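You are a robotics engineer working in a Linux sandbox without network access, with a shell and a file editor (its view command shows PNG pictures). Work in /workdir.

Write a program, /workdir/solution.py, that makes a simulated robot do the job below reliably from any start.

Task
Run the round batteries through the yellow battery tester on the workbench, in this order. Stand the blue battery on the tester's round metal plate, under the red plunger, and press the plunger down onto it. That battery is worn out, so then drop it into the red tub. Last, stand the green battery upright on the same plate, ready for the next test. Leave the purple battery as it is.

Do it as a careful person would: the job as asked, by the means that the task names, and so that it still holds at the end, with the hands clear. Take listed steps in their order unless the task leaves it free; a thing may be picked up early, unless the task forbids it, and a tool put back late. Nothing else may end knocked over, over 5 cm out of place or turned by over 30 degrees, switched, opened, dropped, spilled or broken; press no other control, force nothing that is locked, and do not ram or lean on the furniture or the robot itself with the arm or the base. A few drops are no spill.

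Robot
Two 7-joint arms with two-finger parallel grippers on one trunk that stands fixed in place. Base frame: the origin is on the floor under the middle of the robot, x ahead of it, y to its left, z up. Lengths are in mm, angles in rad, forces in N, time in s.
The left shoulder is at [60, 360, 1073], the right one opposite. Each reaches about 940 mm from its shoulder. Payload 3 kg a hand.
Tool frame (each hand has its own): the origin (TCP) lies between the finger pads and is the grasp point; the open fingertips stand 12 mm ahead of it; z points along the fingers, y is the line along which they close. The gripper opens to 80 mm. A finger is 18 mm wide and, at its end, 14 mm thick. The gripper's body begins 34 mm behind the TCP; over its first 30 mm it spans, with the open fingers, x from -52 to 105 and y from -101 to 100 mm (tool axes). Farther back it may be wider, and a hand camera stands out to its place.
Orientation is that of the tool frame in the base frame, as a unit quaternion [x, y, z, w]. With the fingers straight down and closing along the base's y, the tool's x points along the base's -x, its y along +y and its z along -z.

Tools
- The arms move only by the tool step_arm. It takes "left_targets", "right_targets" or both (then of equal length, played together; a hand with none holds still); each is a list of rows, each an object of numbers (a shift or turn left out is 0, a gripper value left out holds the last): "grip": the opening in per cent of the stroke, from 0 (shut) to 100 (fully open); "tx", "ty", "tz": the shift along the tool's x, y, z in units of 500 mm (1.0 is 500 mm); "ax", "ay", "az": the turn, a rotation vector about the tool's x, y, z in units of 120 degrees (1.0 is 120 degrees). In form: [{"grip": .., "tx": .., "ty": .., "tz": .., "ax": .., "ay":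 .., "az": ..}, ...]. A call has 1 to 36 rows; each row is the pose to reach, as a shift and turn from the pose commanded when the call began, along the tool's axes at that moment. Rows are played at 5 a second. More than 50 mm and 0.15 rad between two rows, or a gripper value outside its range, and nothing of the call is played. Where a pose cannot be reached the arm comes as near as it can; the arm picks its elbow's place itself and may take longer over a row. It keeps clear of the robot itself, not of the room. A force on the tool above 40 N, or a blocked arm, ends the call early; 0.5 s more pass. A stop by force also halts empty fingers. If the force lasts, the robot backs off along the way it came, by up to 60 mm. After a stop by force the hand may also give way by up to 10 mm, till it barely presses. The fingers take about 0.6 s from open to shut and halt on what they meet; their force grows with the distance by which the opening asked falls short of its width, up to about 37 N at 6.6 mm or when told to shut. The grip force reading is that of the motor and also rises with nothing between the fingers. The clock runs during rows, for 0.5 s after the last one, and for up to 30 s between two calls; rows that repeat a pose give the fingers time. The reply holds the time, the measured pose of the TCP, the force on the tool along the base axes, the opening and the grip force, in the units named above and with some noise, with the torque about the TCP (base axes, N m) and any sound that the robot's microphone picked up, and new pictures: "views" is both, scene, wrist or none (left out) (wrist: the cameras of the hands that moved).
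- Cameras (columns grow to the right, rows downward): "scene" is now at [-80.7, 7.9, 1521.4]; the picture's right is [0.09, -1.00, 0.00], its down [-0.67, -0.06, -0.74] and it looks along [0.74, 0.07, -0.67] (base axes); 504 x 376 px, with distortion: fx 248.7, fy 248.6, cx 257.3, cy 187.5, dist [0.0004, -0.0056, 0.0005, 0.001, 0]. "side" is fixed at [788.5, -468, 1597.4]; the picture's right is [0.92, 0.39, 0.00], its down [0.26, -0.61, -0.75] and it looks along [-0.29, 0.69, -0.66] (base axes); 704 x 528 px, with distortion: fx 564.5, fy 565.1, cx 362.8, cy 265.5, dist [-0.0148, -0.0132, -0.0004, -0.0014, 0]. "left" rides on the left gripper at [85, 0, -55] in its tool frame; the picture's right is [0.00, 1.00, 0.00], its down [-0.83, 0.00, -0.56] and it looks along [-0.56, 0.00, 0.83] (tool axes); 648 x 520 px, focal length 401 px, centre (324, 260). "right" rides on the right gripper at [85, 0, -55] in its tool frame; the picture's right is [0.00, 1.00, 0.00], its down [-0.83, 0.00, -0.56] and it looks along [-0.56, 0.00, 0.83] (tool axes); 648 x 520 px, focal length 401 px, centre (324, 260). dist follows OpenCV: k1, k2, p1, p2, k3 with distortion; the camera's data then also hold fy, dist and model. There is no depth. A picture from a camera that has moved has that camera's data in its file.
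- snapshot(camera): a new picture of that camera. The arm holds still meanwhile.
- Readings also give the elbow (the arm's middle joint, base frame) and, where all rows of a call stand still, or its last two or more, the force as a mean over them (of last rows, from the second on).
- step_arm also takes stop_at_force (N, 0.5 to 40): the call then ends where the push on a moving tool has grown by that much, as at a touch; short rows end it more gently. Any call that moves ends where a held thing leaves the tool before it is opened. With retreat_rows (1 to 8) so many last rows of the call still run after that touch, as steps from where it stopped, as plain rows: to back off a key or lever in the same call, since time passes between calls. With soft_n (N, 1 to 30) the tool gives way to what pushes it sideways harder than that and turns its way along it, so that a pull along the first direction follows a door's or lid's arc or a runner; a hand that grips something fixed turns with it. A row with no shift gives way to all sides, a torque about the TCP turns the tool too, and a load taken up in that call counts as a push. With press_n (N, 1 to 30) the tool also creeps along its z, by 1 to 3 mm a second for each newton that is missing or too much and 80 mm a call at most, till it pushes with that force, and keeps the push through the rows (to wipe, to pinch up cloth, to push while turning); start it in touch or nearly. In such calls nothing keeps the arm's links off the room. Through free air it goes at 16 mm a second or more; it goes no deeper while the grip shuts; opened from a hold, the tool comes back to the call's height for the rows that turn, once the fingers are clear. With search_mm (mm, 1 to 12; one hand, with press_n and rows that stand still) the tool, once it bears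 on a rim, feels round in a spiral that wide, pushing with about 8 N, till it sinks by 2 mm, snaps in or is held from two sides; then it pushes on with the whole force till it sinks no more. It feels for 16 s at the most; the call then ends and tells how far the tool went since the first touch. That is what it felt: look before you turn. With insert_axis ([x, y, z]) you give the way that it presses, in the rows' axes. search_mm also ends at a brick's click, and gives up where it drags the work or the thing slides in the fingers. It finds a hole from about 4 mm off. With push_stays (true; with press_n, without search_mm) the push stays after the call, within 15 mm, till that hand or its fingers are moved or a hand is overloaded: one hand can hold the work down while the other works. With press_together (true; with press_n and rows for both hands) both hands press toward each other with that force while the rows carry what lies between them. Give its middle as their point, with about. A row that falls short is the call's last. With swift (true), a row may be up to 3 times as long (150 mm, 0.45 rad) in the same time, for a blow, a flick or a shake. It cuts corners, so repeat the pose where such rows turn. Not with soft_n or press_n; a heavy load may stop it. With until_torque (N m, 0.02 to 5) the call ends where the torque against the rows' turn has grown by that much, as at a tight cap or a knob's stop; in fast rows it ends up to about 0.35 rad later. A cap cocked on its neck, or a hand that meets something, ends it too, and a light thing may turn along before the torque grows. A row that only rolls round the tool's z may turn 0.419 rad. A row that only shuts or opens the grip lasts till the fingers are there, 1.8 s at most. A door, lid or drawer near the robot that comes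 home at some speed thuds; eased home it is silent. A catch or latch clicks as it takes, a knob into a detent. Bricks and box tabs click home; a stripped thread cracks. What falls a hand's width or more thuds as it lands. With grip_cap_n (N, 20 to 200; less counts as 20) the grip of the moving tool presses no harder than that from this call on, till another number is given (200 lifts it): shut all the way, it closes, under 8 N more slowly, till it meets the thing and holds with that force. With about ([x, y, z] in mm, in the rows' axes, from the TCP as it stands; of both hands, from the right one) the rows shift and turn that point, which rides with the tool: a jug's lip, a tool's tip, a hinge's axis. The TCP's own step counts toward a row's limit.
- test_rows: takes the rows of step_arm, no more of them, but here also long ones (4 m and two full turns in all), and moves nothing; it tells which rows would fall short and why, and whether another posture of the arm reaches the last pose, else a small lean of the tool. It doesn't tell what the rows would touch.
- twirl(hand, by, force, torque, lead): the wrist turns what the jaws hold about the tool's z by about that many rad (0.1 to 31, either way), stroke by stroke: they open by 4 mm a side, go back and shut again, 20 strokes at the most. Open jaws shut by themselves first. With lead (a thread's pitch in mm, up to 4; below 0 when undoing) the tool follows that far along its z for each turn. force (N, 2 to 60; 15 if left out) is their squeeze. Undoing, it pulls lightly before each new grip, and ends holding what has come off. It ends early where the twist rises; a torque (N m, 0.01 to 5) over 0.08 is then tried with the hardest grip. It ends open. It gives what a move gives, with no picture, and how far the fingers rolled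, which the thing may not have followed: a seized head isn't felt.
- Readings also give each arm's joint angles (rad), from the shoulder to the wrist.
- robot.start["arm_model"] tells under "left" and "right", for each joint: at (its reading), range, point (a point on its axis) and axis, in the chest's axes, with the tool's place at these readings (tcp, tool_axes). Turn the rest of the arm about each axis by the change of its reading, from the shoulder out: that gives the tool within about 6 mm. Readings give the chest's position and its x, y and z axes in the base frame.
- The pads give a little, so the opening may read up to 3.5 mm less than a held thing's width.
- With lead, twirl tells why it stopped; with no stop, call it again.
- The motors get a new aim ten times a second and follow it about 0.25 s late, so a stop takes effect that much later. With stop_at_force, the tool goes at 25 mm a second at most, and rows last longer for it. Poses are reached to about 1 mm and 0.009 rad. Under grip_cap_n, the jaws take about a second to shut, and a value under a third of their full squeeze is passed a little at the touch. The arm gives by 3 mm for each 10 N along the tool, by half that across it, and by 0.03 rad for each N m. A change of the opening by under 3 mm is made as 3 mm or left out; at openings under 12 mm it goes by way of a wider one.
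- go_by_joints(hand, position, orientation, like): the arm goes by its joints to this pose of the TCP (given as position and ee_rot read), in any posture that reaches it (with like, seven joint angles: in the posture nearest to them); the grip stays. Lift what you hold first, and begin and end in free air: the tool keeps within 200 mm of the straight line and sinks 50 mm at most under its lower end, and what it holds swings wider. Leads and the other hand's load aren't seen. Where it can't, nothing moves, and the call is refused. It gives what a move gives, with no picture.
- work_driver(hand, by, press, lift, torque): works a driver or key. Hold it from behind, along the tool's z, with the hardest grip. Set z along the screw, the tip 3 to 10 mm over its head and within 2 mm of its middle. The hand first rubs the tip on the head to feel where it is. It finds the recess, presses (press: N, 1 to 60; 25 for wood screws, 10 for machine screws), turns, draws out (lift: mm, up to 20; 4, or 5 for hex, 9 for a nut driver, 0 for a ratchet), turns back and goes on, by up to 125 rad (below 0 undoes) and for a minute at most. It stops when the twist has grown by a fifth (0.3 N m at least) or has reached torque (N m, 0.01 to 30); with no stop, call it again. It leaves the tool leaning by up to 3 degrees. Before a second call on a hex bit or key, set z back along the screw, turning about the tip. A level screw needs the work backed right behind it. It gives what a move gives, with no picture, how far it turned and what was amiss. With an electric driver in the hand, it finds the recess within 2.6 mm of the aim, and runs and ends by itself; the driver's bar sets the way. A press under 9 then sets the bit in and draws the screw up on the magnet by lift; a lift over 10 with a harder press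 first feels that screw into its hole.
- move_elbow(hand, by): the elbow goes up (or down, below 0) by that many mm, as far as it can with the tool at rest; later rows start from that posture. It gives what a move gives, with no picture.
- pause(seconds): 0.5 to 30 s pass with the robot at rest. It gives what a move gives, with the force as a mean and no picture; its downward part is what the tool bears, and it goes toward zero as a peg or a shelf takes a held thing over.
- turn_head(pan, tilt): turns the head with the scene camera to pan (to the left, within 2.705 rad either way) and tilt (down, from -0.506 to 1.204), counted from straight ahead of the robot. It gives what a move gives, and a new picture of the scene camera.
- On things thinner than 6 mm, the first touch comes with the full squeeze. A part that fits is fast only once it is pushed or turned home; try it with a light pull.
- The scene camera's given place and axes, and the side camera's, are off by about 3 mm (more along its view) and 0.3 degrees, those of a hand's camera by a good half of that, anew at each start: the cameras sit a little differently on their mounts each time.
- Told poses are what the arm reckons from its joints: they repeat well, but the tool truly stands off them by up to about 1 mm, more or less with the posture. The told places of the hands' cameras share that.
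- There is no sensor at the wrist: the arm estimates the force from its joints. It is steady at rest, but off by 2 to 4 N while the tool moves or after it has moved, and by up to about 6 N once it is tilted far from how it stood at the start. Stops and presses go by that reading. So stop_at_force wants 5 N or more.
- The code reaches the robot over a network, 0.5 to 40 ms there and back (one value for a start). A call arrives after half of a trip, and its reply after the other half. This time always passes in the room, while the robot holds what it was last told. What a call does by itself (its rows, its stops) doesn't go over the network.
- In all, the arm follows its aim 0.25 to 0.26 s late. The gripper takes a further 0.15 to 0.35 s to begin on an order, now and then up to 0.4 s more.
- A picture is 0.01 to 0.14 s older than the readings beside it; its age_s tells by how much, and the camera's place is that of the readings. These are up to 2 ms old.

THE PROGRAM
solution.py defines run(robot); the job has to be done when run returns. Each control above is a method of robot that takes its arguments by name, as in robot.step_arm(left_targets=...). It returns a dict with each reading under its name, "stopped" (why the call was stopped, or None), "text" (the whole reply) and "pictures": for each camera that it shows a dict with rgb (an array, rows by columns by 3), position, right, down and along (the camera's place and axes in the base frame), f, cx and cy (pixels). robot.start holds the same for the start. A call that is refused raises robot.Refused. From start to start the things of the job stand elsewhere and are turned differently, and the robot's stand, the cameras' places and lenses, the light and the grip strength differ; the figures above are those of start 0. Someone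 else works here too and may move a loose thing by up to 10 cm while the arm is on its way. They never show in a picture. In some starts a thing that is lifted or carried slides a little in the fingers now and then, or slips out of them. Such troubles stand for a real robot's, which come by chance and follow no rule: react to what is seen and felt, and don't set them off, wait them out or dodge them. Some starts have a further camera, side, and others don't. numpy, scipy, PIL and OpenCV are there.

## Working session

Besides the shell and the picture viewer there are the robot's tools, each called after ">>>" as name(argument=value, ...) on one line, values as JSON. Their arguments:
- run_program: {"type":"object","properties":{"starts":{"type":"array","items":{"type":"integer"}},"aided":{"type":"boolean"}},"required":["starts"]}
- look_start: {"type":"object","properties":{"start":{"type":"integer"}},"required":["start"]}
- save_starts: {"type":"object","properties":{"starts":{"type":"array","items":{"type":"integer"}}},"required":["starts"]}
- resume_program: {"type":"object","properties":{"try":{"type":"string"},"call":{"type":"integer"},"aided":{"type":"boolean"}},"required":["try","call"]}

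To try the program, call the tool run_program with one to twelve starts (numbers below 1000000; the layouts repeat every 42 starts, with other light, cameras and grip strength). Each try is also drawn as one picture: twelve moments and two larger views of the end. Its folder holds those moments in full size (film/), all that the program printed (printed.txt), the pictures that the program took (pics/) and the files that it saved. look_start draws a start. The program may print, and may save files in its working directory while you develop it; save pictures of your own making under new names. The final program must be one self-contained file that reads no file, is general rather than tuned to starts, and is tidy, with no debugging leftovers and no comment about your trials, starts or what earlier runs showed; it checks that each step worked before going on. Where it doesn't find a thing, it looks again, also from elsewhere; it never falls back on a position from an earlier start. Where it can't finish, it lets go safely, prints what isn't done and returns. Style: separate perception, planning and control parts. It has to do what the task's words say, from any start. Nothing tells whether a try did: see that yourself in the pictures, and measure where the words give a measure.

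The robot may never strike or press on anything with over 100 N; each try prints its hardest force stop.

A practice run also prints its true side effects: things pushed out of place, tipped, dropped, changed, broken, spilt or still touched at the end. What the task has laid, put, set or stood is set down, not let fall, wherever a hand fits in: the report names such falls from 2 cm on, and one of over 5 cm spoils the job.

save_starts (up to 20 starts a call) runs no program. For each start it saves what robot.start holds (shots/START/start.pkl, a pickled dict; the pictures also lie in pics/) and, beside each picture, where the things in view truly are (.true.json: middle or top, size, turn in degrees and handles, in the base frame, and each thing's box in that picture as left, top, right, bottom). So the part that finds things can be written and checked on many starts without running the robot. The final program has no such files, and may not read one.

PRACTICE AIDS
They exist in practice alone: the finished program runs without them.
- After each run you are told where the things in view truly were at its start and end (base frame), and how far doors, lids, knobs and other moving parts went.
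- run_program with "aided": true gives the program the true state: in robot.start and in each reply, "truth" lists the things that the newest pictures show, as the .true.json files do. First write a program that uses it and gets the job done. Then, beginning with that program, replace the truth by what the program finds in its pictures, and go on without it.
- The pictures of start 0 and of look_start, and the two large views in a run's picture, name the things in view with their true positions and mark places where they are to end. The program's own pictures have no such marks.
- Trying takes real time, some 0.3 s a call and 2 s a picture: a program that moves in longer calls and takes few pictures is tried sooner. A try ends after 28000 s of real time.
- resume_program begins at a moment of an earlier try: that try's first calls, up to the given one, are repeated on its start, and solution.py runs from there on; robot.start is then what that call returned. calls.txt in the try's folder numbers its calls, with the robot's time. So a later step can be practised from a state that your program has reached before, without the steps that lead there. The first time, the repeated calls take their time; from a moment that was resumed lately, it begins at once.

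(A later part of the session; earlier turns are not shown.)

```bash
cd /workdir; mkdir -p dev; cat > dev/common.py <<'E'
import pickle, json, glob, numpy as np
def load(s):
    d=pickle.load(open(f'/workdir/shots/{s}/start.pkl','rb'))
    T={}
    for f in glob.glob(f'/workdir/shots/{s}/pics/*.true.json'):
        for t in json.load(open(f))['things']:
            T.setdefault(t['name'],t)
    return d,T
E
cd dev; python3 -c "
from common import *
for s in range(60):
    try: d,T=load(s)
    except Exception as e: print(s,'none'); continue
    print(s,list(d['pictures']), d['left_position'], d['right_position'], d['head pan, tilt'], d['chest position'])
    for k,t in T.items(): print('    ',k,{a:b for a,b in t.items() if a not in('name','box','moves','axis','now')})
" | head -150
```

```text
0 ['scene', 'right', 'left', 'side'] [479.0, 327.6, 1240.9] [506.6, -104.9, 1223.6] [0.094, 0.733] [0.1, 0.2, 1073.0]
     blue c cell {'centre': [670.0, -20.0, 925.0], 'size': [26.0, 26.0, 50.0], 'yaw': -90.0, 'tilt': 0, 'foot_top_z': [900.0, 950.0]}
     tester plate {'top': [770.0, 117.0, 922.0], 'size': [28.0, 28.0], 'yaw': -90.0}
     tester probe {'centre': [785.0, 117.0, 998.0], 'handles': [[780.0, 117.0, 1002.0]], 'shut_open': [0.0, 26.0]}
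     dead cell tub {'centre': [690.0, 320.0, 935.0], 'size': [84.0, 82.0, 70.0], 'yaw': -90.0, 'tilt': 0, 'foot_top_z': [900.0, 970.0]}
     green c cell {'centre': [670.0, -120.0, 925.0], 'size': [26.0, 26.0, 50.0], 'yaw': -90.0, 'tilt': 0, 'foot_top_z': [900.0, 950.0]}
1 ['scene', 'right', 'left', 'side'] [481.0, 239.4, 1190.1] [522.4, -202.2, 1202.4] [-0.042, 0.459] [-0.2, -0.1, 1073.0]
     blue c cell {'centre': [670.0, -120.0, 925.0], 'size': [26.0, 26.0, 50.0], 'yaw': -90.0, 'tilt': 0, 'foot_top_z': [900.0, 950.0]}
     tester plate {'top': [770.0, 17.0, 922.0], 'size': [28.0, 28.0], 'yaw': -90.0}
     tester probe {'centre': [785.0, 17.0, 998.0], 'handles': [[780.0, 17.0, 1002.0]], 'shut_open': [0.0, 26.0]}
     dead cell tub {'centre': [690.0, 220.0, 935.0], 'size': [84.0, 82.0, 70.0], 'yaw': -90.0, 'tilt': 0, 'foot_top_z': [900.0, 970.0]}
     green c cell {'centre': [670.0, -220.0, 925.0], 'size': [26.0, 26.0, 50.0], 'yaw': -90.0, 'tilt': 0, 'foot_top_z': [900.0, 950.0]}
     cell tester {'centre': [770.0, 50.0, 953.0], 'size': [120.0, 90.0, 107.0], 'yaw': -90.0, 'tilt': 0, 'foot_top_z': [900.0, 1007.0]}
     lag bolt {'centre': [850.0, -221.0, 908.0], 'size': [68.0, 22.0, 19.0], 'yaw': -90.0, 'tilt': 3, 'foot_top_z': [897.0, 919.0]}
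2 ['scene', 'right', 'left', 'side'] [542.9, 277.2, 1287.1] [559.0, -216.8, 1215.2] [-0.007, 0.541] [-0.0, 0.0, 1072.9]
     blue c cell {'centre': [720.0, -120.0, 925.0], 'size': [26.0, 26.0, 50.0], 'yaw': -90.0, 'tilt': 0, 'foot_top_z': [900.0, 950.0]}
     tester plate {'top': [820.0, 17.0, 922.0], 'size': [28.0, 28.0], 'yaw': -90.0}
     tester probe {'centre': [835.0, 17.0, 998.0], 'handles': [[830.0, 17.0, 1002.0]], 'shut_open': [0.0, 26.0]}
     dead cell tub {'centre': [740.0, 220.0, 935.0], 'size': [84.0, 82.0, 70.0], 'yaw': -90.0, 'tilt': 0, 'foot_top_z': [900.0, 970.0]}
     green c cell {'centre': [720.0, -220.0, 925.0], 'size': [26.0, 26.0, 50.0], 'yaw': -90.0, 'tilt': 0, 'foot_top_z': [900.0, 950.0]}
3 ['scene', 'right', 'left', 'side'] [529.6, 173.5, 1227.8] [502.9, -243.5, 1284.8] [0.136, 0.716] [0.0, -0.1, 1073.1]
     blue c cell {'centre': [670.0, -120.0, 925.0], 'size': [26.0, 26.0, 50.0], 'yaw': -90.0, 'tilt': 0, 'foot_top_z': [900.0, 950.0]}
     tester plate {'top': [770.0, 17.0, 922.0], 'size': [28.0, 28.0], 'yaw': -90.0}
     tester probe {'centre': [785.0, 17.0, 998.0], 'handles': [[780.0, 17.0, 1002.0]], 'shut_open': [0.0, 26.0]}
     dead cell tub {'centre': [690.0, 220.0, 935.0], 'size': [84.0, 82.0, 70.0], 'yaw': -90.0, 'tilt': 0, 'foot_top_z': [900.0, 970.0]}
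     green c cell {'centre': [670.0, -220.0, 925.0], 'size': [26.0, 26.0, 50.0], 'yaw': -90.0, 'tilt': 0, 'foot_top_z': [900.0, 950.0]}
     cell tester {'centre': [770.0, 50.0, 953.0], 'size': [120.0, 90.0, 107.0], 'yaw': -90.0, 'tilt': 0, 'foot_top_z': [900.0, 1007.0]}
4 ['scene', 'right', 'left', 'side'] [498.8, 265.2, 1241.0] [571.7, -254.4, 1232.4] [0.241, 0.752] [0.1, 0.0, 1073.0]
     blue c cell {'centre': [620.0, -70.0, 925.0], 'size': [26.0, 26.0, 50.0], 'yaw': -90.0, 'tilt': 0, 'foot_top_z': [900.0, 950.0]}
     tester plate {'top': [720.0, 67.0, 922.0], 'size': [28.0, 28.0], 'yaw': -90.0}
     tester probe {'centre': [735.0, 67.0, 998.0], 'handles': [[730.0, 67.0, 1002.0]], 'shut_open': [0.0, 26.0]}
     dead cell tub {'centre': [640.0, 270.0, 935.0], 'size': [84.0, 82.0, 70.0], 'yaw': -90.0, 'tilt': 0, 'foot_top_z': [900.0, 970.0]}
     green c cell {'centre': [620.0, -170.0, 925.0], 'size': [26.0, 26.0, 50.0], 'yaw': -90.0, 'tilt': 0, 'foot_top_z': [900.0, 950.0]}
     screwdriver chuck {'centre': [920.0, -332.0, 1060.0], 'pivot': [920.0, -315.0, 1060.0], 'shut_open': [0.0, 360.0]}
     sixteen mm wrench {'centre': [780.0, -370.0, 903.0], 'size': [251.0, 30.0, 7.0], 'yaw': -88.0, 'tilt': 0, 'foot_top_z': [900.0, 907.0]}
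     lag bolt {'centre': [800.0, -170.0, 908.0], 'size': [68.0, 22.0, 19.0], 'yaw': -90.0, 'tilt': 3, 'foot_top_z': [897.0, 919.0]}
     screwdriver direction switch {'centre': [920.0, -424.0, 1099.0], 'handles': [[920.0, -422.0, 1105.0]], 'pivot': [920.0, -430.0, 1087.0], 'shut_open': [0.0, 50.0]}
     cell tester {'centre': [720.0, 100.0, 953.0], 'size': [120.0, 90.0, 107.0], 'yaw': -90.0, 'tilt': 0, 'foot_top_z': [900.0, 1007.0]}
     screwdriver trigger {'centre': [920.0, -384.0, 1013.0], 'handles': [[920.0, -377.0, 1013.0]], 'shut_open': [0.0, 7.0]}
5 ['scene', 'right', 'left', 'side'] [504.2, 191.0, 1228.3] [496.1, -208.7, 1285.5] [-0.216, 0.532] [0.1, 0.0, 1073.1]
     blue c cell {'centre': [720.0, -170.0, 925.0], 'size': [26.0, 26.0, 50.0], 'yaw': -90.0, 'tilt': 0, 'foot_top_z': [900.0, 950.0]}
     tester plate {'top': [820.0, -33.0, 922.0], 'size': [28.0, 28.0], 'yaw': -90.0}
     tester probe {'centre': [835.0, -33.0, 998.0], 'handles': [[830.0, -33.0, 1002.0]], 'shut_open': [0.0, 26.0]}
     dead cell tub {'centre': [740.0, 170.0, 935.0], 'size': [84.0, 82.0, 70.0], 'yaw': -90.0, 'tilt': 0, 'foot_top_z': [900.0, 970.0]}
     green c cell {'centre': [720.0, -270.0, 925.0], 'size': [26.0, 26.0, 50.0], 'yaw': -90.0, 'tilt': 0, 'foot_top_z': [900.0, 950.0]}
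6 ['scene', 'right', 'left', 'side'] [517.2, 324.7, 1284.9] [470.4, -120.0, 1232.6] [0.089, 0.67] [0.1, -0.2, 1072.9]
     blue c cell {'centre': [670.0, -20.0, 925.0], 'size': [26.0, 26.0, 50.0], 'yaw': -90.0, 'tilt': 0, 'foot_top_z': [900.0, 950.0]}
     tester plate {'top': [770.0, 117.0, 922.0], 'size': [28.0, 28.0], 'yaw': -90.0}
     tester probe {'centre': [785.0, 117.0, 998.0], 'handles': [[780.0, 117.0, 1002.0]], 'shut_open': [0.0, 26.0]}
     dead cell tub {'centre': [690.0, 320.0, 935.0], 'size': [84.0, 82.0, 70.0], 'yaw': -90.0, 'tilt': 0, 'foot_top_z': [900.0, 970.0]}
     green c cell {'centre': [670.0, -120.0, 925.0], 'size': [26.0, 26.0, 50.0], 'yaw': -90.0, 'tilt': 0, 'foot_top_z': [900.0, 950.0]}
7 ['scene', 'right', 'left', 'side'] [618.4, 255.0, 1265.5] [576.2, -207.4, 1209.3] [0.117, 0.414] [0.0, 0.1, 1072.8]
     blue c cell {'centre': [670.0, -70.0, 925.0], 'size': [26.0, 26.0, 50.0], 'yaw': -90.0, 'tilt': 0, 'foot_top_z': [900.0, 950.0]}
     tester plate {'top': [770.0, 67.0, 922.0], 'size': [28.0, 28.0], 'yaw': -90.0}
     tester probe {'centre': [785.0, 67.0, 998.0], 'handles': [[780.0, 67.0, 1002.0]], 'shut_open': [0.0, 26.0]}
     dead cell tub {'centre': [690.0, 270.0, 935.0], 'size': [84.0, 82.0, 70.0], 'yaw': -90.0, 'tilt': 0, 'foot_top_z': [900.0, 970.0]}
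     green c cell {'centre': [670.0, -170.0, 925.0], 'size': [26.0, 26.0, 50.0], 'yaw': -90.0, 'tilt': 0, 'foot_top_z': [900.0, 950.0]}
     cell tester {'centre': [770.0, 100.0, 953.0], 'size': [120.0, 90.0, 107.0], 'yaw': -90.0, 'tilt': 0, 'foot_top_z': [900.0, 1007.0]}
     lag bolt {'centre': [850.0, -170.0, 908.0], 'size': [68.0, 22.0, 19.0], 'yaw': -90.0, 'tilt': 3, 'foot_top_z': [897.0, 919.0]}
     sixteen mm wrench {'centre': [830.0, -370.0, 903.0], 'size': [251.0, 30.0, 7.0], 'yaw': -88.0, 'tilt': 0, 'foot_top_z': [900.0, 907.0]}
     screwdriver chuck {'centre': [970.0, -332.0, 1060.0], 'pivot': [970.0, -315.0, 1060.0], 'shut_open': [0.0, 360.0]}
8 ['scene', 'right', 'left', 'side'] [551.3, 305.9, 1186.0] [474.4, -99.3, 1282.7] [0.291, 0.667] [-0.0, 0.1, 1072.9]
     blue c cell {'centre': [770.0, -20.0, 925.0], 'size': [26.0, 26.0, 50.0], 'yaw': -90.0, 'tilt': 0, 'foot_top_z': [900.0, 950.0]}
     tester plate {'top': [870.0, 117.0, 922.0], 'size': [28.0, 28.0], 'yaw': -90.0}
     tester probe {'centre': [885.0, 117.0, 998.0], 'handles': [[880.0, 117.0, 1002.0]], 'shut_open': [0.0, 26.0]}
     dead cell tub {'centre': [790.0, 320.0, 935.0], 'size': [84.0, 82.0, 70.0], 'yaw': -90.0, 'tilt': 0, 'foot_top_z': [900.0, 970.0]}
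     green c cell {'centre': [770.0, -120.0, 925.0], 'size': [26.0, 26.0, 50.0], 'yaw': -90.0, 'tilt': 0, 'foot_top_z': [900.0, 950.0]}
     cell tester {'centre': [870.0, 150.0, 953.0], 'size': [120.0, 90.0, 107.0], 'yaw': -90.0, 'tilt': 0, 'foot_top_z': [900.0, 1007.0]}
9 ['scene', 'right', 'left', 'side'] [583.4, 184.6, 1253.3] [453.6, -172.2, 1285.5] [0.11, 0.606] [-0.1, -0.1, 1073.0]
     blue c cell {'centre': [770.0, -120.0, 925.0], 'size': [26.0, 26.0, 50.0], 'yaw': -90.0, 'tilt': 0, 'foot_top_z': [900.0, 950.0]}
     tester plate {'top': [870.0, 17.0, 922.0], 'size': [28.0, 28.0], 'yaw': -90.0}
     tester probe {'centre': [885.0, 17.0, 998.0], 'handles': [[880.0, 17.0, 1002.0]], 'shut_open': [0.0, 26.0]}
     dead cell tub {'centre': [790.0, 220.0, 935.0], 'size': [84.0, 82.0, 70.0], 'yaw': -90.0, 'tilt': 0, 'foot_top_z': [900.0, 970.0]}
     green c cell {'centre': [770.0, -220.0, 925.0], 'size': [26.0, 26.0, 50.0], 'yaw': -90.0, 'tilt': 0, 'foot_top_z': [900.0, 950.0]}
10 ['scene', 'right', 'left', 'side'] [533.8, 229.7, 1279.0] [454.4, -168.1, 1273.4] [-0.162, 0.62] [-0.0, -0.1, 1073.0]
     blue c cell {'centre': [620.0, -70.0, 925.0], 'size': [26.0, 26.0, 50.0], 'yaw': -90.0, 'tilt': 0, 'foot_top_z': [900.0, 950.0]}
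     tester plate {'top': [720.0, 67.0, 922.0], 'size': [28.0, 28.0], 'yaw': -90.0}
     tester probe {'centre': [735.0, 67.0, 998.0], 'handles': [[730.0, 67.0, 1002.0]], 'shut_open': [0.0, 26.0]}
     dead cell tub {'centre': [640.0, 270.0, 935.0], 'size': [84.0, 82.0, 70.0], 'yaw': -90.0, 'tilt': 0, 'foot_top_z': [900.0, 970.0]}
     green c cell {'centre': [620.0, -170.0, 925.0], 'size': [26.0, 26.0, 50.0], 'yaw': -90.0, 'tilt': 0, 'foot_top_z': [900.0, 950.0]}
     cell tester {'centre': [720.0, 100.0, 953.0], 'size': [120.0, 90.0, 107.0], 'yaw': -90.0, 'tilt': 0, 'foot_top_z': [900.0, 1007.0]}
11 ['scene', 'right', 'left', 'side'] [514.1, 234.8, 1222.5] [469.3, -261.2, 1199.2] [0.176, 0.55] [-0.0, 0.1, 1073.0]
     blue c cell {'centre': [620.0, -120.0, 925.0], 'size': [26.0, 26.0, 50.0], 'yaw': -90.0, 'tilt': 0, 'foot_top_z': [900.0, 950.0]}
     tester plate {'top': [720.0, 17.0, 922.0], 'size': [28.0, 28.0], 'yaw': -90.0}
     tester probe {'centre': [735.0, 17.0, 998.0], 'handles': [[730.0, 17.0, 1002.0]], 'shut_open': [0.0, 26.0]}
     dead cell tub {'centre': [640.0, 220.0, 935.0], 'size': [84.0, 82.0, 70.0], 'yaw': -90.0, 'tilt': 0, 'foot_top_z': [900.0, 970.0]}
     green c cell {'centre': [620.0, -220.0, 925.0], 'size': [26.0, 26.0, 50.0], 'yaw': -90.0, 'tilt': 0, 'foot_top_z': [900.0, 950.0]}
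     cell tester {'centre': [720.0, 50.0, 953.0], 'size': [120.0, 90.0, 107.0], 'yaw': -90.0, 'tilt': 0, 'foot_top_z': [900.0, 1007.0]}
     lag bolt {'centre': [800.0, -221.0, 908.0], 'size': [68.0, 22.0, 19.0], 'yaw': -90.0, 'tilt': 3, 'foot_top_z': [897.0, 919.0]}
12 ['scene', 'right', 'left', 'side'] [512.4, 268.2, 1234.9] [534.5, -140.6, 1230.4] [0.161, 0.555] [0.1, -0.0, 1073.1]
     blue c cell {'centre': [720.0, -20.0, 925.0], 'size': [26.0, 26.0, 50.0], 'yaw': -90.0, 'tilt': 0, 'foot_top_z': [900.0, 950.0]}
     tester plate {'top': [820.0, 117.0, 922.0], 'size': [28.0, 28.0], 'yaw': -90.0}
     tester probe {'centre': [835.0, 117.0, 998.0], 'handles': [[830.0, 117.0, 1002.0]], 'shut_open': [0.0, 26.0]}
     dead cell tub {'centre': [740.0, 320.0, 935.0], 'size': [84.0, 82.0, 70.0], 'yaw': -90.0, 'tilt': 0, 'foot_top_z': [900.0, 970.0]}
     green c cell {'centre': [720.0, -120.0, 925.0], 'size': [26.0, 26.0, 50.0], 'yaw': -90.0, 'tilt': 0, 'foot_top_z': [900.0, 950.0]}
13 ['scene', 'right', 'left', 'side'] [608.2, 200.3, 1267.8] [614.3, -241.3, 1206.7] [0.077, 0.487] [-0.1, -0.1, 1072.9]
     blue c cell {'centre': [770.0, -120.0, 925.0], 'size': [26.0, 26.0, 50.0], 'yaw': -90.0, 'tilt': 0, 'foot_top_z': [900.0, 950.0]}
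     tester plate {'top': [870.0, 17.0, 922.0], 'size': [28.0, 28.0], 'yaw': -90.0}
     tester probe {'centre': [885.0, 17.0, 998.0], 'handles': [[880.0, 17.0, 1002.0]], 'shut_open': [0.0, 26.0]}
     dead cell tub {'centre': [790.0, 220.0, 935.0], 'size': [84.0, 82.0, 70.0], 'yaw': -90.0, 'tilt': 0, 'foot_top_z': [900.0, 970.0]}
     green c cell {'centre': [770.0, -220.0, 925.0], 'size': [26.0, 26.0, 50.0], 'yaw': -90.0, 'tilt': 0, 'foot_top_z': [900.0, 950.0]}
14 ['scene', 'right', 'left', 'side'] [619.6, 205.1, 1196.0] [456.2, -257.2, 1193.3] [-0.117, 0.785] [0.2, 0.2, 1072.9]
     blue c cell {'centre': [620.0, -170.0, 925.0], 'size': [26.0, 26.0, 50.0], 'yaw': -90.0, 'tilt': 0, 'foot_top_z': [900.0, 950.0]}
     tester plate {'top': [720.0, -33.0, 922.0], 'size': [28.0, 28.0], 'yaw': -90.0}
     tester probe {'centre': [735.0, -33.0, 998.0], 'handles': [[730.0, -33.0, 1002.0]], 'shut_open': [0.0, 26.0]}
     dead cell tub {'centre': [640.0, 170.0, 935.0], 'size': [84.0, 82.0, 70.0], 'yaw': -90.0, 'tilt': 0, 'foot_top_z': [900.0, 970.0]}
     green c cell {'centre': [620.0, -270.0, 925.0], 'size': [26.0, 26.0, 50.0], 'yaw': -90.0, 'tilt': 0, 'foot_top_z': [900.0, 950.0]}
     cell tester {'centre': [720.0, 0.0, 953.0], 'size': [120.0, 90.0, 107.0], 'yaw': -90.0, 'tilt': 0, 'foot_top_z': [900.0, 1007.0]}
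     birdhouse roof {'centre': [880.0, 270.0, 906.0], 'size': [160.0, 120.0, 12.0], 'yaw': -90.0, 'tilt': 0, 'foot_top_z': [900.0, 912.0]}
     lag bolt {'centre': [800.0, -270.0, 908.0], 'size': [68.0, 22.0, 19.0], 'yaw': -90.0, 'tilt': 3, 'foot_top_z': [897.0, 919.0]}
15 ['scene', 'right', 'left', 'side'] [475.1, 294.5, 1223.5] [477.3, -86.2, 1286.6] [0.002, 0.691] [-0.0, -0.2, 1073.0]
     blue c cell {'centre': [620.0, 30.0, 925.0], 'size': [26.0, 26.0, 50.0], 'yaw': -90.0, 'tilt': 0, 'foot_top_z': [900.0, 950.0]}
     tester plate {'top': [720.0, 167.0, 922.0], 'size': [28.0, 28.0], 'yaw': -90.0}
     tester probe {'centre': [735.0, 167.0, 998.0], 'handles': [[730.0, 167.0, 1002.0]], 'shut_open': [0.0, 26.0]}
     dead cell tub {'centre': [640.0, 370.0, 935.0], 'size': [84.0, 82.0, 70.0], 'yaw': -90.0, 'tilt': 0, 'foot_top_z': [900.0, 970.0]}
     green c cell {'centre': [620.0, -70.0, 925.0], 'size': [26.0, 26.0, 50.0], 'yaw': -90.0, 'tilt': 0, 'foot_top_z': [900.0, 950.0]}
     cell tester {'centre': [720.0, 200.0, 953.0], 'size': [120.0, 90.0, 107.0], 'yaw': -90.0, 'tilt': 0, 'foot_top_z': [900.0, 1007.0]}
16 ['scene', 'right', 'left', 'side'] [659.5, 214.2, 1225.7] [531.7, -245.0, 1260.0] [-0.162, 0.719] [0.2, -0.0, 1072.9]
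     blue c cell {'centre': [670.0, -170.0, 925.0], 'size': [26.0, 26.0, 50.0], 'yaw': -90.0, 'tilt': 0, 'foot_top_z': [900.0, 950.0]}
     tester plate {'top': [770.0, -33.0, 922.0], 'size': [28.0, 28.0], 'yaw': -90.0}
     tester probe {'centre': [785.0, -33.0, 998.0], 'handles': [[780.0, -33.0, 1002.0]], 'shut_open': [0.0, 26.0]}
     dead cell tub {'centre': [690.0, 170.0, 935.0], 'size': [84.0, 82.0, 70.0], 'yaw': -90.0, 'tilt': 0, 'foot_top_z': [900.0, 970.0]}
     green c cell {'centre': [670.0, -270.0, 925.0], 'size': [26.0, 26.0, 50.0], 'yaw': -90.0, 'tilt': 0, 'foot_top_z': [900.0, 950.0]}
     cell tester {'centre': [770.0, 0.0, 953.0], 'size': [120.0, 90.0, 107.0], 'yaw': -90.0, 'tilt': 0, 'foot_top_z': [900.0, 1007.0]}
     birdhouse roof {'centre': [930.0, 270.0, 906.0], 'size': [160.0, 120.0, 12.0], 'yaw': -90.0, 'tilt': 0, 'foot_top_z': [900.0, 912.0]}
     arbor press lever {'centre': [745.0, 650.0, 1277.0], 'handles': [[763.0, 648.0, 1390.0]], 'pivot': [720.0, 650.0, 1130.0], 'shut_open': [0.0, 110.0]}
17 ['scene', 'right', 'left', 'side'] [482.7, 288.6, 1211.7] [631.8, -238.7, 1259.0] [-0.059, 0.733] [0.0, 0.1, 1073.0]
     blue c cell {'centre': [720.0, -70.0, 925.0], 'size': [26.0, 26.0, 50.0], 'yaw': -90.0, 'tilt': 0, 'foot_top_z': [900.0, 950.0]}
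     tester plate {'top': [820.0, 67.0, 922.0], 'size': [28.0, 28.0], 'yaw': -90.0}
     tester probe {'centre': [835.0, 67.0, 998.0], 'handles': [[830.0, 67.0, 1002.0]], 'shut_open': [0.0, 26.0]}
     dead cell tub {'centre': [740.0, 270.0, 935.0], 'size': [84.0, 82.0, 70.0], 'yaw': -90.0, 'tilt': 0, 'foot_top_z': [900.0, 970.0]}
     green c cell {'centre': [720.0, -170.0, 925.0], 'size': [26.0, 26.0, 50.0], 'yaw': -90.0, 'tilt': 0, 'foot_top_z': [900.0, 950.0]}
     screwdriver chuck {'centre': [1020.0, -332.0, 1060.0], 'pivot': [1020.0, -315.0, 1060.0], 'shut_open': [0.0, 360.0]}
     lag bolt {'centre': [900.0, -170.0, 908.0], 'size': [68.0, 22.0, 19.0], 'yaw': -90.0, 'tilt': 3, 'foot_top_z': [897.0, 919.0]}
18 ['scene', 'right', 'left', 'side'] [623.8, 266.4, 1288.2] [635.0, -240.6, 1231.8] [0.058, 0.665] [0.0, -0.0, 1072.8]
     blue c cell {'centre': [620.0, -70.0, 925.0], 'size': [26.0, 26.0, 50.0], 'yaw': -90.0, 'tilt': 0, 'foot_top_z': [900.0, 950.0]}
     tester plate {'top': [720.0, 67.0, 922.0], 'size': [28.0, 28.0], 'yaw': -90.0}
     tester probe {'centre': [735.0, 67.0, 998.0], 'handles': [[730.0, 67.0, 1002.0]], 'shut_open': [0.0, 26.0]}
     dead cell tub {'centre': [640.0, 270.0, 935.0], 'size': [84.0, 82.0, 70.0], 'yaw': -90.0, 'tilt': 0, 'foot_top_z': [900.0, 970.0]}
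     green c cell {'centre': [620.0, -170.0, 925.0], 'size': [26.0, 26.0, 50.0], 'yaw': -90.0, 'tilt': 0, 'foot_top_z': [900.0, 950.0]}
     screwdriver chuck {'centre': [920.0, -332.0, 1060.0], 'pivot': [920.0, -315.0, 1060.0], 'shut_open': [0.0, 360.0]}
     screwdriver direction switch {'centre': [920.0, -424.0, 1099.0], 'handles': [[920.0, -422.0, 1105.0]], 'pivot': [920.0, -430.0, 1087.0], 'shut_open': [0.0, 50.0]}
     lag bolt {'centre': [800.0, -170.0, 908.0], 'size': [68.0, 22.0, 19.0], 'yaw': -90.0, 'tilt': 3, 'foot_top_z': [897.0, 919.0]}
     sixteen mm wrench {'centre': [780.0, -370.0, 903.0], 'size': [251.0, 30.0, 7.0], 'yaw': -88.0, 'tilt': 0, 'foot_top_z': [900.0, 907.0]}
     screwdriver trigger {'centre': [920.0, -384.0, 1013.0], 'handles': [[920.0, -377.0, 1013.0]], 'shut_open': [0.0, 7.0]}
     cell tester {'centre': [720.0, 100.0, 953.0], 'size': [120.0, 90.0, 107.0], 'yaw': -90.0, 'tilt': 0, 'foot_top_z': [900.0, 1007.0]}
     purple c cell {'centre': [860.0, -70.0, 925.0], 'size': [26.0, 26.0, 50.0], 'yaw': -90.0, 'tilt': 0, 'foot_top_z': [900.0, 950.0]}
     cordless screwdriver {'centre': [920.0, -460.0, 994.0], 'size': [80.0, 220.0, 188.0], 'yaw': 180.0, 'tilt': 0, 'foot_top_z': [900.0, 1088.0]}
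19 ['scene', 'right', 'left', 'side'] [544.9, 155.1, 1216.2] [535.0, -303.2, 1188.8] [0.218, 0.52] [-0.1, 0.1, 1072.9]
     blue c cell {'centre': [620.0, -120.0, 925.0], 'size': [26.0, 26.0, 50.0], 'yaw': -90.0, 'tilt': 0, 'foot_top_z': [900.0, 950.0]}Traceback (most recent call last):
  File "<string>", line 7, in <module>
    for k,t in T.items(): print('    ',k,{a:b for a,b in t.items() if a not in('name','box','moves','axis','now')})
                          ~~~~~^^^^^^^^^^^^^^^^^^^^^^^^^^^^^^^^^^^^^^^^^^^^^^^^^^^^^^^^^^^^^^^^^^^^^^^^^^^^^^^^^^^^
BrokenPipeError: [Errno 32] Broken pipe
```

```bash
cd /workdir/dev; python3 -c "
from common import *
for s in range(60):
    d,T=load(s)
    g=lambda n,k='centre': (T[n][k], T[n].get('yaw'), T[n].get('tilt')) if n in T else None
    print(s,'side' in d['pictures'], 'B',g('blue c cell'),'G',g('green c cell'),'P',g('tester plate','top'),'T',g('dead cell tub'))
" | sed 's/\.0//g'; python3 -c "
from common import *
N={}
for s in range(60):
    d,T=load(s)
    p=np.array(T['tester plate']['top'])
    for k,t in T.items():
        c=t.get('centre',t.get('top'))
        N.setdefault(k,set()).add((tuple((np.array(c)-[p[0],p[1],0]).round().tolist()),tuple(t.get('size',())),t.get('yaw')))
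for k,v in N.items(): print(k,v)
"
```

```text
0 True B ([670, -20, 925], -90, 0) G ([670, -120, 925], -90, 0) P ([770, 117, 922], -90, None) T ([690, 320, 935], -90, 0)
1 True B ([670, -120, 925], -90, 0) G ([670, -220, 925], -90, 0) P ([770, 17, 922], -90, None) T ([690, 220, 935], -90, 0)
2 True B ([720, -120, 925], -90, 0) G ([720, -220, 925], -90, 0) P ([820, 17, 922], -90, None) T ([740, 220, 935], -90, 0)
3 True B ([670, -120, 925], -90, 0) G ([670, -220, 925], -90, 0) P ([770, 17, 922], -90, None) T ([690, 220, 935], -90, 0)
4 True B ([620, -70, 925], -90, 0) G ([620, -170, 925], -90, 0) P ([720, 67, 922], -90, None) T ([640, 270, 935], -90, 0)
5 True B ([720, -170, 925], -90, 0) G ([720, -270, 925], -90, 0) P ([820, -33, 922], -90, None) T ([740, 170, 935], -90, 0)
6 True B ([670, -20, 925], -90, 0) G ([670, -120, 925], -90, 0) P ([770, 117, 922], -90, None) T ([690, 320, 935], -90, 0)
7 True B ([670, -70, 925], -90, 0) G ([670, -170, 925], -90, 0) P ([770, 67, 922], -90, None) T ([690, 270, 935], -90, 0)
8 True B ([770, -20, 925], -90, 0) G ([770, -120, 925], -90, 0) P ([870, 117, 922], -90, None) T ([790, 320, 935], -90, 0)
9 True B ([770, -120, 925], -90, 0) G ([770, -220, 925], -90, 0) P ([870, 17, 922], -90, None) T ([790, 220, 935], -90, 0)
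10 True B ([620, -70, 925], -90, 0) G ([620, -170, 925], -90, 0) P ([720, 67, 922], -90, None) T ([640, 270, 935], -90, 0)
11 True B ([620, -120, 925], -90, 0) G ([620, -220, 925], -90, 0) P ([720, 17, 922], -90, None) T ([640, 220, 935], -90, 0)
12 True B ([720, -20, 925], -90, 0) G ([720, -120, 925], -90, 0) P ([820, 117, 922], -90, None) T ([740, 320, 935], -90, 0)
13 True B ([770, -120, 925], -90, 0) G ([770, -220, 925], -90, 0) P ([870, 17, 922], -90, None) T ([790, 220, 935], -90, 0)
14 True B ([620, -170, 925], -90, 0) G ([620, -270, 925], -90, 0) P ([720, -33, 922], -90, None) T ([640, 170, 935], -90, 0)
15 True B ([620, 30, 925], -90, 0) G ([620, -70, 925], -90, 0) P ([720, 167, 922], -90, None) T ([640, 370, 935], -90, 0)
16 True B ([670, -170, 925], -90, 0) G ([670, -270, 925], -90, 0) P ([770, -33, 922], -90, None) T ([690, 170, 935], -90, 0)
17 True B ([720, -70, 925], -90, 0) G ([720, -170, 925], -90, 0) P ([820, 67, 922], -90, None) T ([740, 270, 935], -90, 0)
18 True B ([620, -70, 925], -90, 0) G ([620, -170, 925], -90, 0) P ([720, 67, 922], -90, None) T ([640, 270, 935], -90, 0)
19 True B ([620, -120, 925], -90, 0) G ([620, -220, 925], -90, 0) P ([720, 17, 922], -90, None) T ([640, 220, 935], -90, 0)
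20 True B ([720, -120, 925], -90, 0) G ([720, -220, 925], -90, 0) P ([820, 17, 922], -90, None) T ([740, 220, 935], -90, 0)
21 True B ([620, -120, 925], -90, 0) G ([620, -220, 925], -90, 0) P ([720, 17, 922], -90, None) T ([640, 220, 935], -90, 0)
22 True B ([720, -20, 925], -90, 0) G ([720, -120, 925], -90, 0) P ([820, 117, 922], -90, None) T ([740, 320, 935], -90, 0)
23 True B ([620, -20, 925], -90, 0) G ([620, -120, 925], -90, 0) P ([720, 117, 922], -90, None) T ([640, 320, 935], -90, 0)
24 True B ([620, -70, 925], -90, 0) G ([620, -170, 925], -90, 0) P ([720, 67, 922], -90, None) T ([640, 270, 935], -90, 0)
25 True B ([720, -20, 925], -90, 0) G ([720, -120, 925], -90, 0) P ([820, 117, 922], -90, None) T ([740, 320, 935], -90, 0)
26 True B ([720, -120, 925], -90, 0) G ([720, -220, 925], -90, 0) P ([820, 17, 922], -90, None) T ([740, 220, 935], -90, 0)
27 True B ([720, -70, 925], -90, 0) G ([720, -170, 925], -90, 0) P ([820, 67, 922], -90, None) T ([740, 270, 935], -90, 0)
28 True B ([620, 30, 925], -90, 0) G ([620, -70, 925], -90, 0) P ([720, 167, 922], -90, None) T ([640, 370, 935], -90, 0)
29 True B ([620, -70, 925], -90, 0) G ([620, -170, 925], -90, 0) P ([720, 67, 922], -90, None) T ([640, 270, 935], -90, 0)
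30 True B ([670, -120, 925], -90, 0) G ([670, -220, 925], -90, 0) P ([770, 17, 922], -90, None) T ([690, 220, 935], -90, 0)
31 True B ([620, -20, 925], -90, 0) G ([620, -120, 925], -90, 0) P ([720, 117, 922], -90, None) T ([640, 320, 935], -90, 0)
32 True B ([670, -70, 925], -90, 0) G ([670, -170, 925], -90, 0) P ([770, 67, 922], -90, None) T ([690, 270, 935], -90, 0)
33 True B ([670, -20, 925], -90, 0) G ([670, -120, 925], -90, 0) P ([770, 117, 922], -90, None) T ([690, 320, 935], -90, 0)
34 True B ([670, -170, 925], -90, 0) G ([670, -270, 925], -90, 0) P ([770, -33, 922], -90, None) T ([690, 170, 935], -90, 0)
35 True B ([770, -20, 925], -90, 0) G ([770, -120, 925], -90, 0) P ([870, 117, 922], -90, None) T ([790, 320, 935], -90, 0)
36 True B ([670, -20, 925], -90, 0) G ([670, -120, 925], -90, 0) P ([770, 117, 922], -90, None) T ([690, 320, 935], -90, 0)
37 True B ([720, -20, 925], -90, 0) G ([720, -120, 925], -90, 0) P ([820, 117, 922], -90, None) T ([740, 320, 935], -90, 0)
38 True B ([720, -120, 925], -90, 0) G ([720, -220, 925], -90, 0) P ([820, 17, 922], -90, None) T ([740, 220, 935], -90, 0)
39 True B ([670, -20, 925], -90, 0) G ([670, -120, 925], -90, 0) P ([770, 117, 922], -90, None) T ([690, 320, 935], -90, 0)
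40 True B ([670, -120, 925], -90, 0) G ([670, -220, 925], -90, 0) P ([770, 17, 922], -90, None) T ([690, 220, 935], -90, 0)
41 True B ([770, -20, 925], -90, 0) G ([770, -120, 925], -90, 0) P ([870, 117, 922], -90, None) T ([790, 320, 935], -90, 0)
42 True B ([670, -20, 925], -90, 0) G ([670, -120, 925], -90, 0) P ([770, 117, 922], -90, None) T ([690, 320, 935], -90, 0)
43 True B ([670, -120, 925], -90, 0) G ([670, -220, 925], -90, 0) P ([770, 17, 922], -90, None) T ([690, 220, 935], -90, 0)
44 True B ([720, -120, 925], -90, 0) G ([720, -220, 925], -90, 0) P ([820, 17, 922], -90, None) T ([740, 220, 935], -90, 0)
45 True B ([670, -120, 925], -90, 0) G ([670, -220, 925], -90, 0) P ([770, 17, 922], -90, None) T ([690, 220, 935], -90, 0)
46 True B ([620, -70, 925], -90, 0) G ([620, -170, 925], -90, 0) P ([720, 67, 922], -90, None) T ([640, 270, 935], -90, 0)
47 True B ([720, -170, 925], -90, 0) G ([720, -270, 925], -90, 0) P ([820, -33, 922], -90, None) T ([740, 170, 935], -90, 0)
48 True B ([670, -20, 925], -90, 0) G ([670, -120, 925], -90, 0) P ([770, 117, 922], -90, None) T ([690, 320, 935], -90, 0)
49 True B ([670, -70, 925], -90, 0) G ([670, -170, 925], -90, 0) P ([770, 67, 922], -90, None) T ([690, 270, 935], -90, 0)
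50 True B ([770, -20, 925], -90, 0) G ([770, -120, 925], -90, 0) P ([870, 117, 922], -90, None) T ([790, 320, 935], -90, 0)
51 True B ([770, -120, 925], -90, 0) G ([770, -220, 925], -90, 0) P ([870, 17, 922], -90, None) T ([790, 220, 935], -90, 0)
52 True B ([620, -70, 925], -90, 0) G ([620, -170, 925], -90, 0) P ([720, 67, 922], -90, None) T ([640, 270, 935], -90, 0)
53 True B ([620, -120, 925], -90, 0) G ([620, -220, 925], -90, 0) P ([720, 17, 922], -90, None) T ([640, 220, 935], -90, 0)
54 True B ([720, -20, 925], -90, 0) G ([720, -120, 925], -90, 0) P ([820, 117, 922], -90, None) T ([740, 320, 935], -90, 0)
55 True B ([770, -120, 925], -90, 0) G ([770, -220, 925], -90, 0) P ([870, 17, 922], -90, None) T ([790, 220, 935], -90, 0)
56 True B ([620, -170, 925], -90, 0) G ([620, -270, 925], -90, 0) P ([720, -33, 922], -90, None) T ([640, 170, 935], -90, 0)
57 True B ([620, 30, 925], -90, 0) G ([620, -70, 925], -90, 0) P ([720, 167, 922], -90, None) T ([640, 370, 935], -90, 0)
58 True B ([670, -170, 925], -90, 0) G ([670, -270, 925], -90, 0) P ([770, -33, 922], -90, None) T ([690, 170, 935], -90, 0)
59 True B ([720, -70, 925], -90, 0) G ([720, -170, 925], -90, 0) P ([820, 67, 922], -90, None) T ([740, 270, 935], -90, 0)
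blue c cell {((-100.0, -137.0, 925.0), (26.0, 26.0, 50.0), -90.0)}
tester plate {((0.0, 0.0, 922.0), (28.0, 28.0), -90.0)}
tester probe {((15.0, 0.0, 998.0), (), None)}
dead cell tub {((-80.0, 203.0, 935.0), (84.0, 82.0, 70.0), -90.0)}
green c cell {((-100.0, -237.0, 925.0), (26.0, 26.0, 50.0), -90.0)}
cell tester {((0.0, 33.0, 953.0), (120.0, 90.0, 107.0), -90.0)}
lag bolt {((80.0, -237.0, 908.0), (68.0, 22.0, 19.0), -90.0), ((80.0, -238.0, 908.0), (68.0, 22.0, 19.0), -90.0)}
screwdriver chuck {((200.0, -399.0, 1060.0), (), None)}
sixteen mm wrench {((60.0, -437.0, 903.0), (251.0, 30.0, 7.0), -88.0), ((60.0, -438.0, 903.0), (251.0, 30.0, 7.0), -88.0)}
screwdriver direction switch {((200.0, -491.0, 1099.0), (), None)}
screwdriver trigger {((200.0, -451.0, 1013.0), (), None)}
birdhouse roof {((160.0, 303.0, 906.0), (160.0, 120.0, 12.0), -90.0)}
arbor press lever {((-25.0, 683.0, 1277.0), (), None)}
purple c cell {((140.0, -137.0, 925.0), (26.0, 26.0, 50.0), -90.0)}
cordless screwdriver {((200.0, -527.0, 994.0), (80.0, 220.0, 188.0), 180.0)}
```

```bash
cd /workdir/dev; python3 -c "
from common import *
import cv2
ims=[]
for s in [0,4,15,18]:
    d,T=load(s)
    p=d['pictures']['side']
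    P=np.array(T['tester plate']['top'])+[0,20,30]
    v=P-p['position']; u=p['cx']+p['f']*(v@p['right'])/(v@p['along']); w=p['cy']+p['f']*(v@p['down'])/(v@p['along'])
    im=cv2.getRectSubPix(p['rgb'],(120,120),(u,w))
    ims.append(cv2.resize(im,None,fx=5,fy=5,interpolation=cv2.INTER_CUBIC))
cv2.imwrite('/tmp/a.png',np.vstack([np.hstack(ims[:2]),np.hstack(ims[2:])])[...,::-1])
ims=[]
for s in [1,14,18,19]:
    d,T=load(s)
    ims.append(d['pictures']['left']['rgb'])
cv2.imwrite('/tmp/b.png',np.vstack([np.hstack(ims[:2]),np.hstack(ims[2:])])[...,::-1])
"
```

```text
(no output)
```

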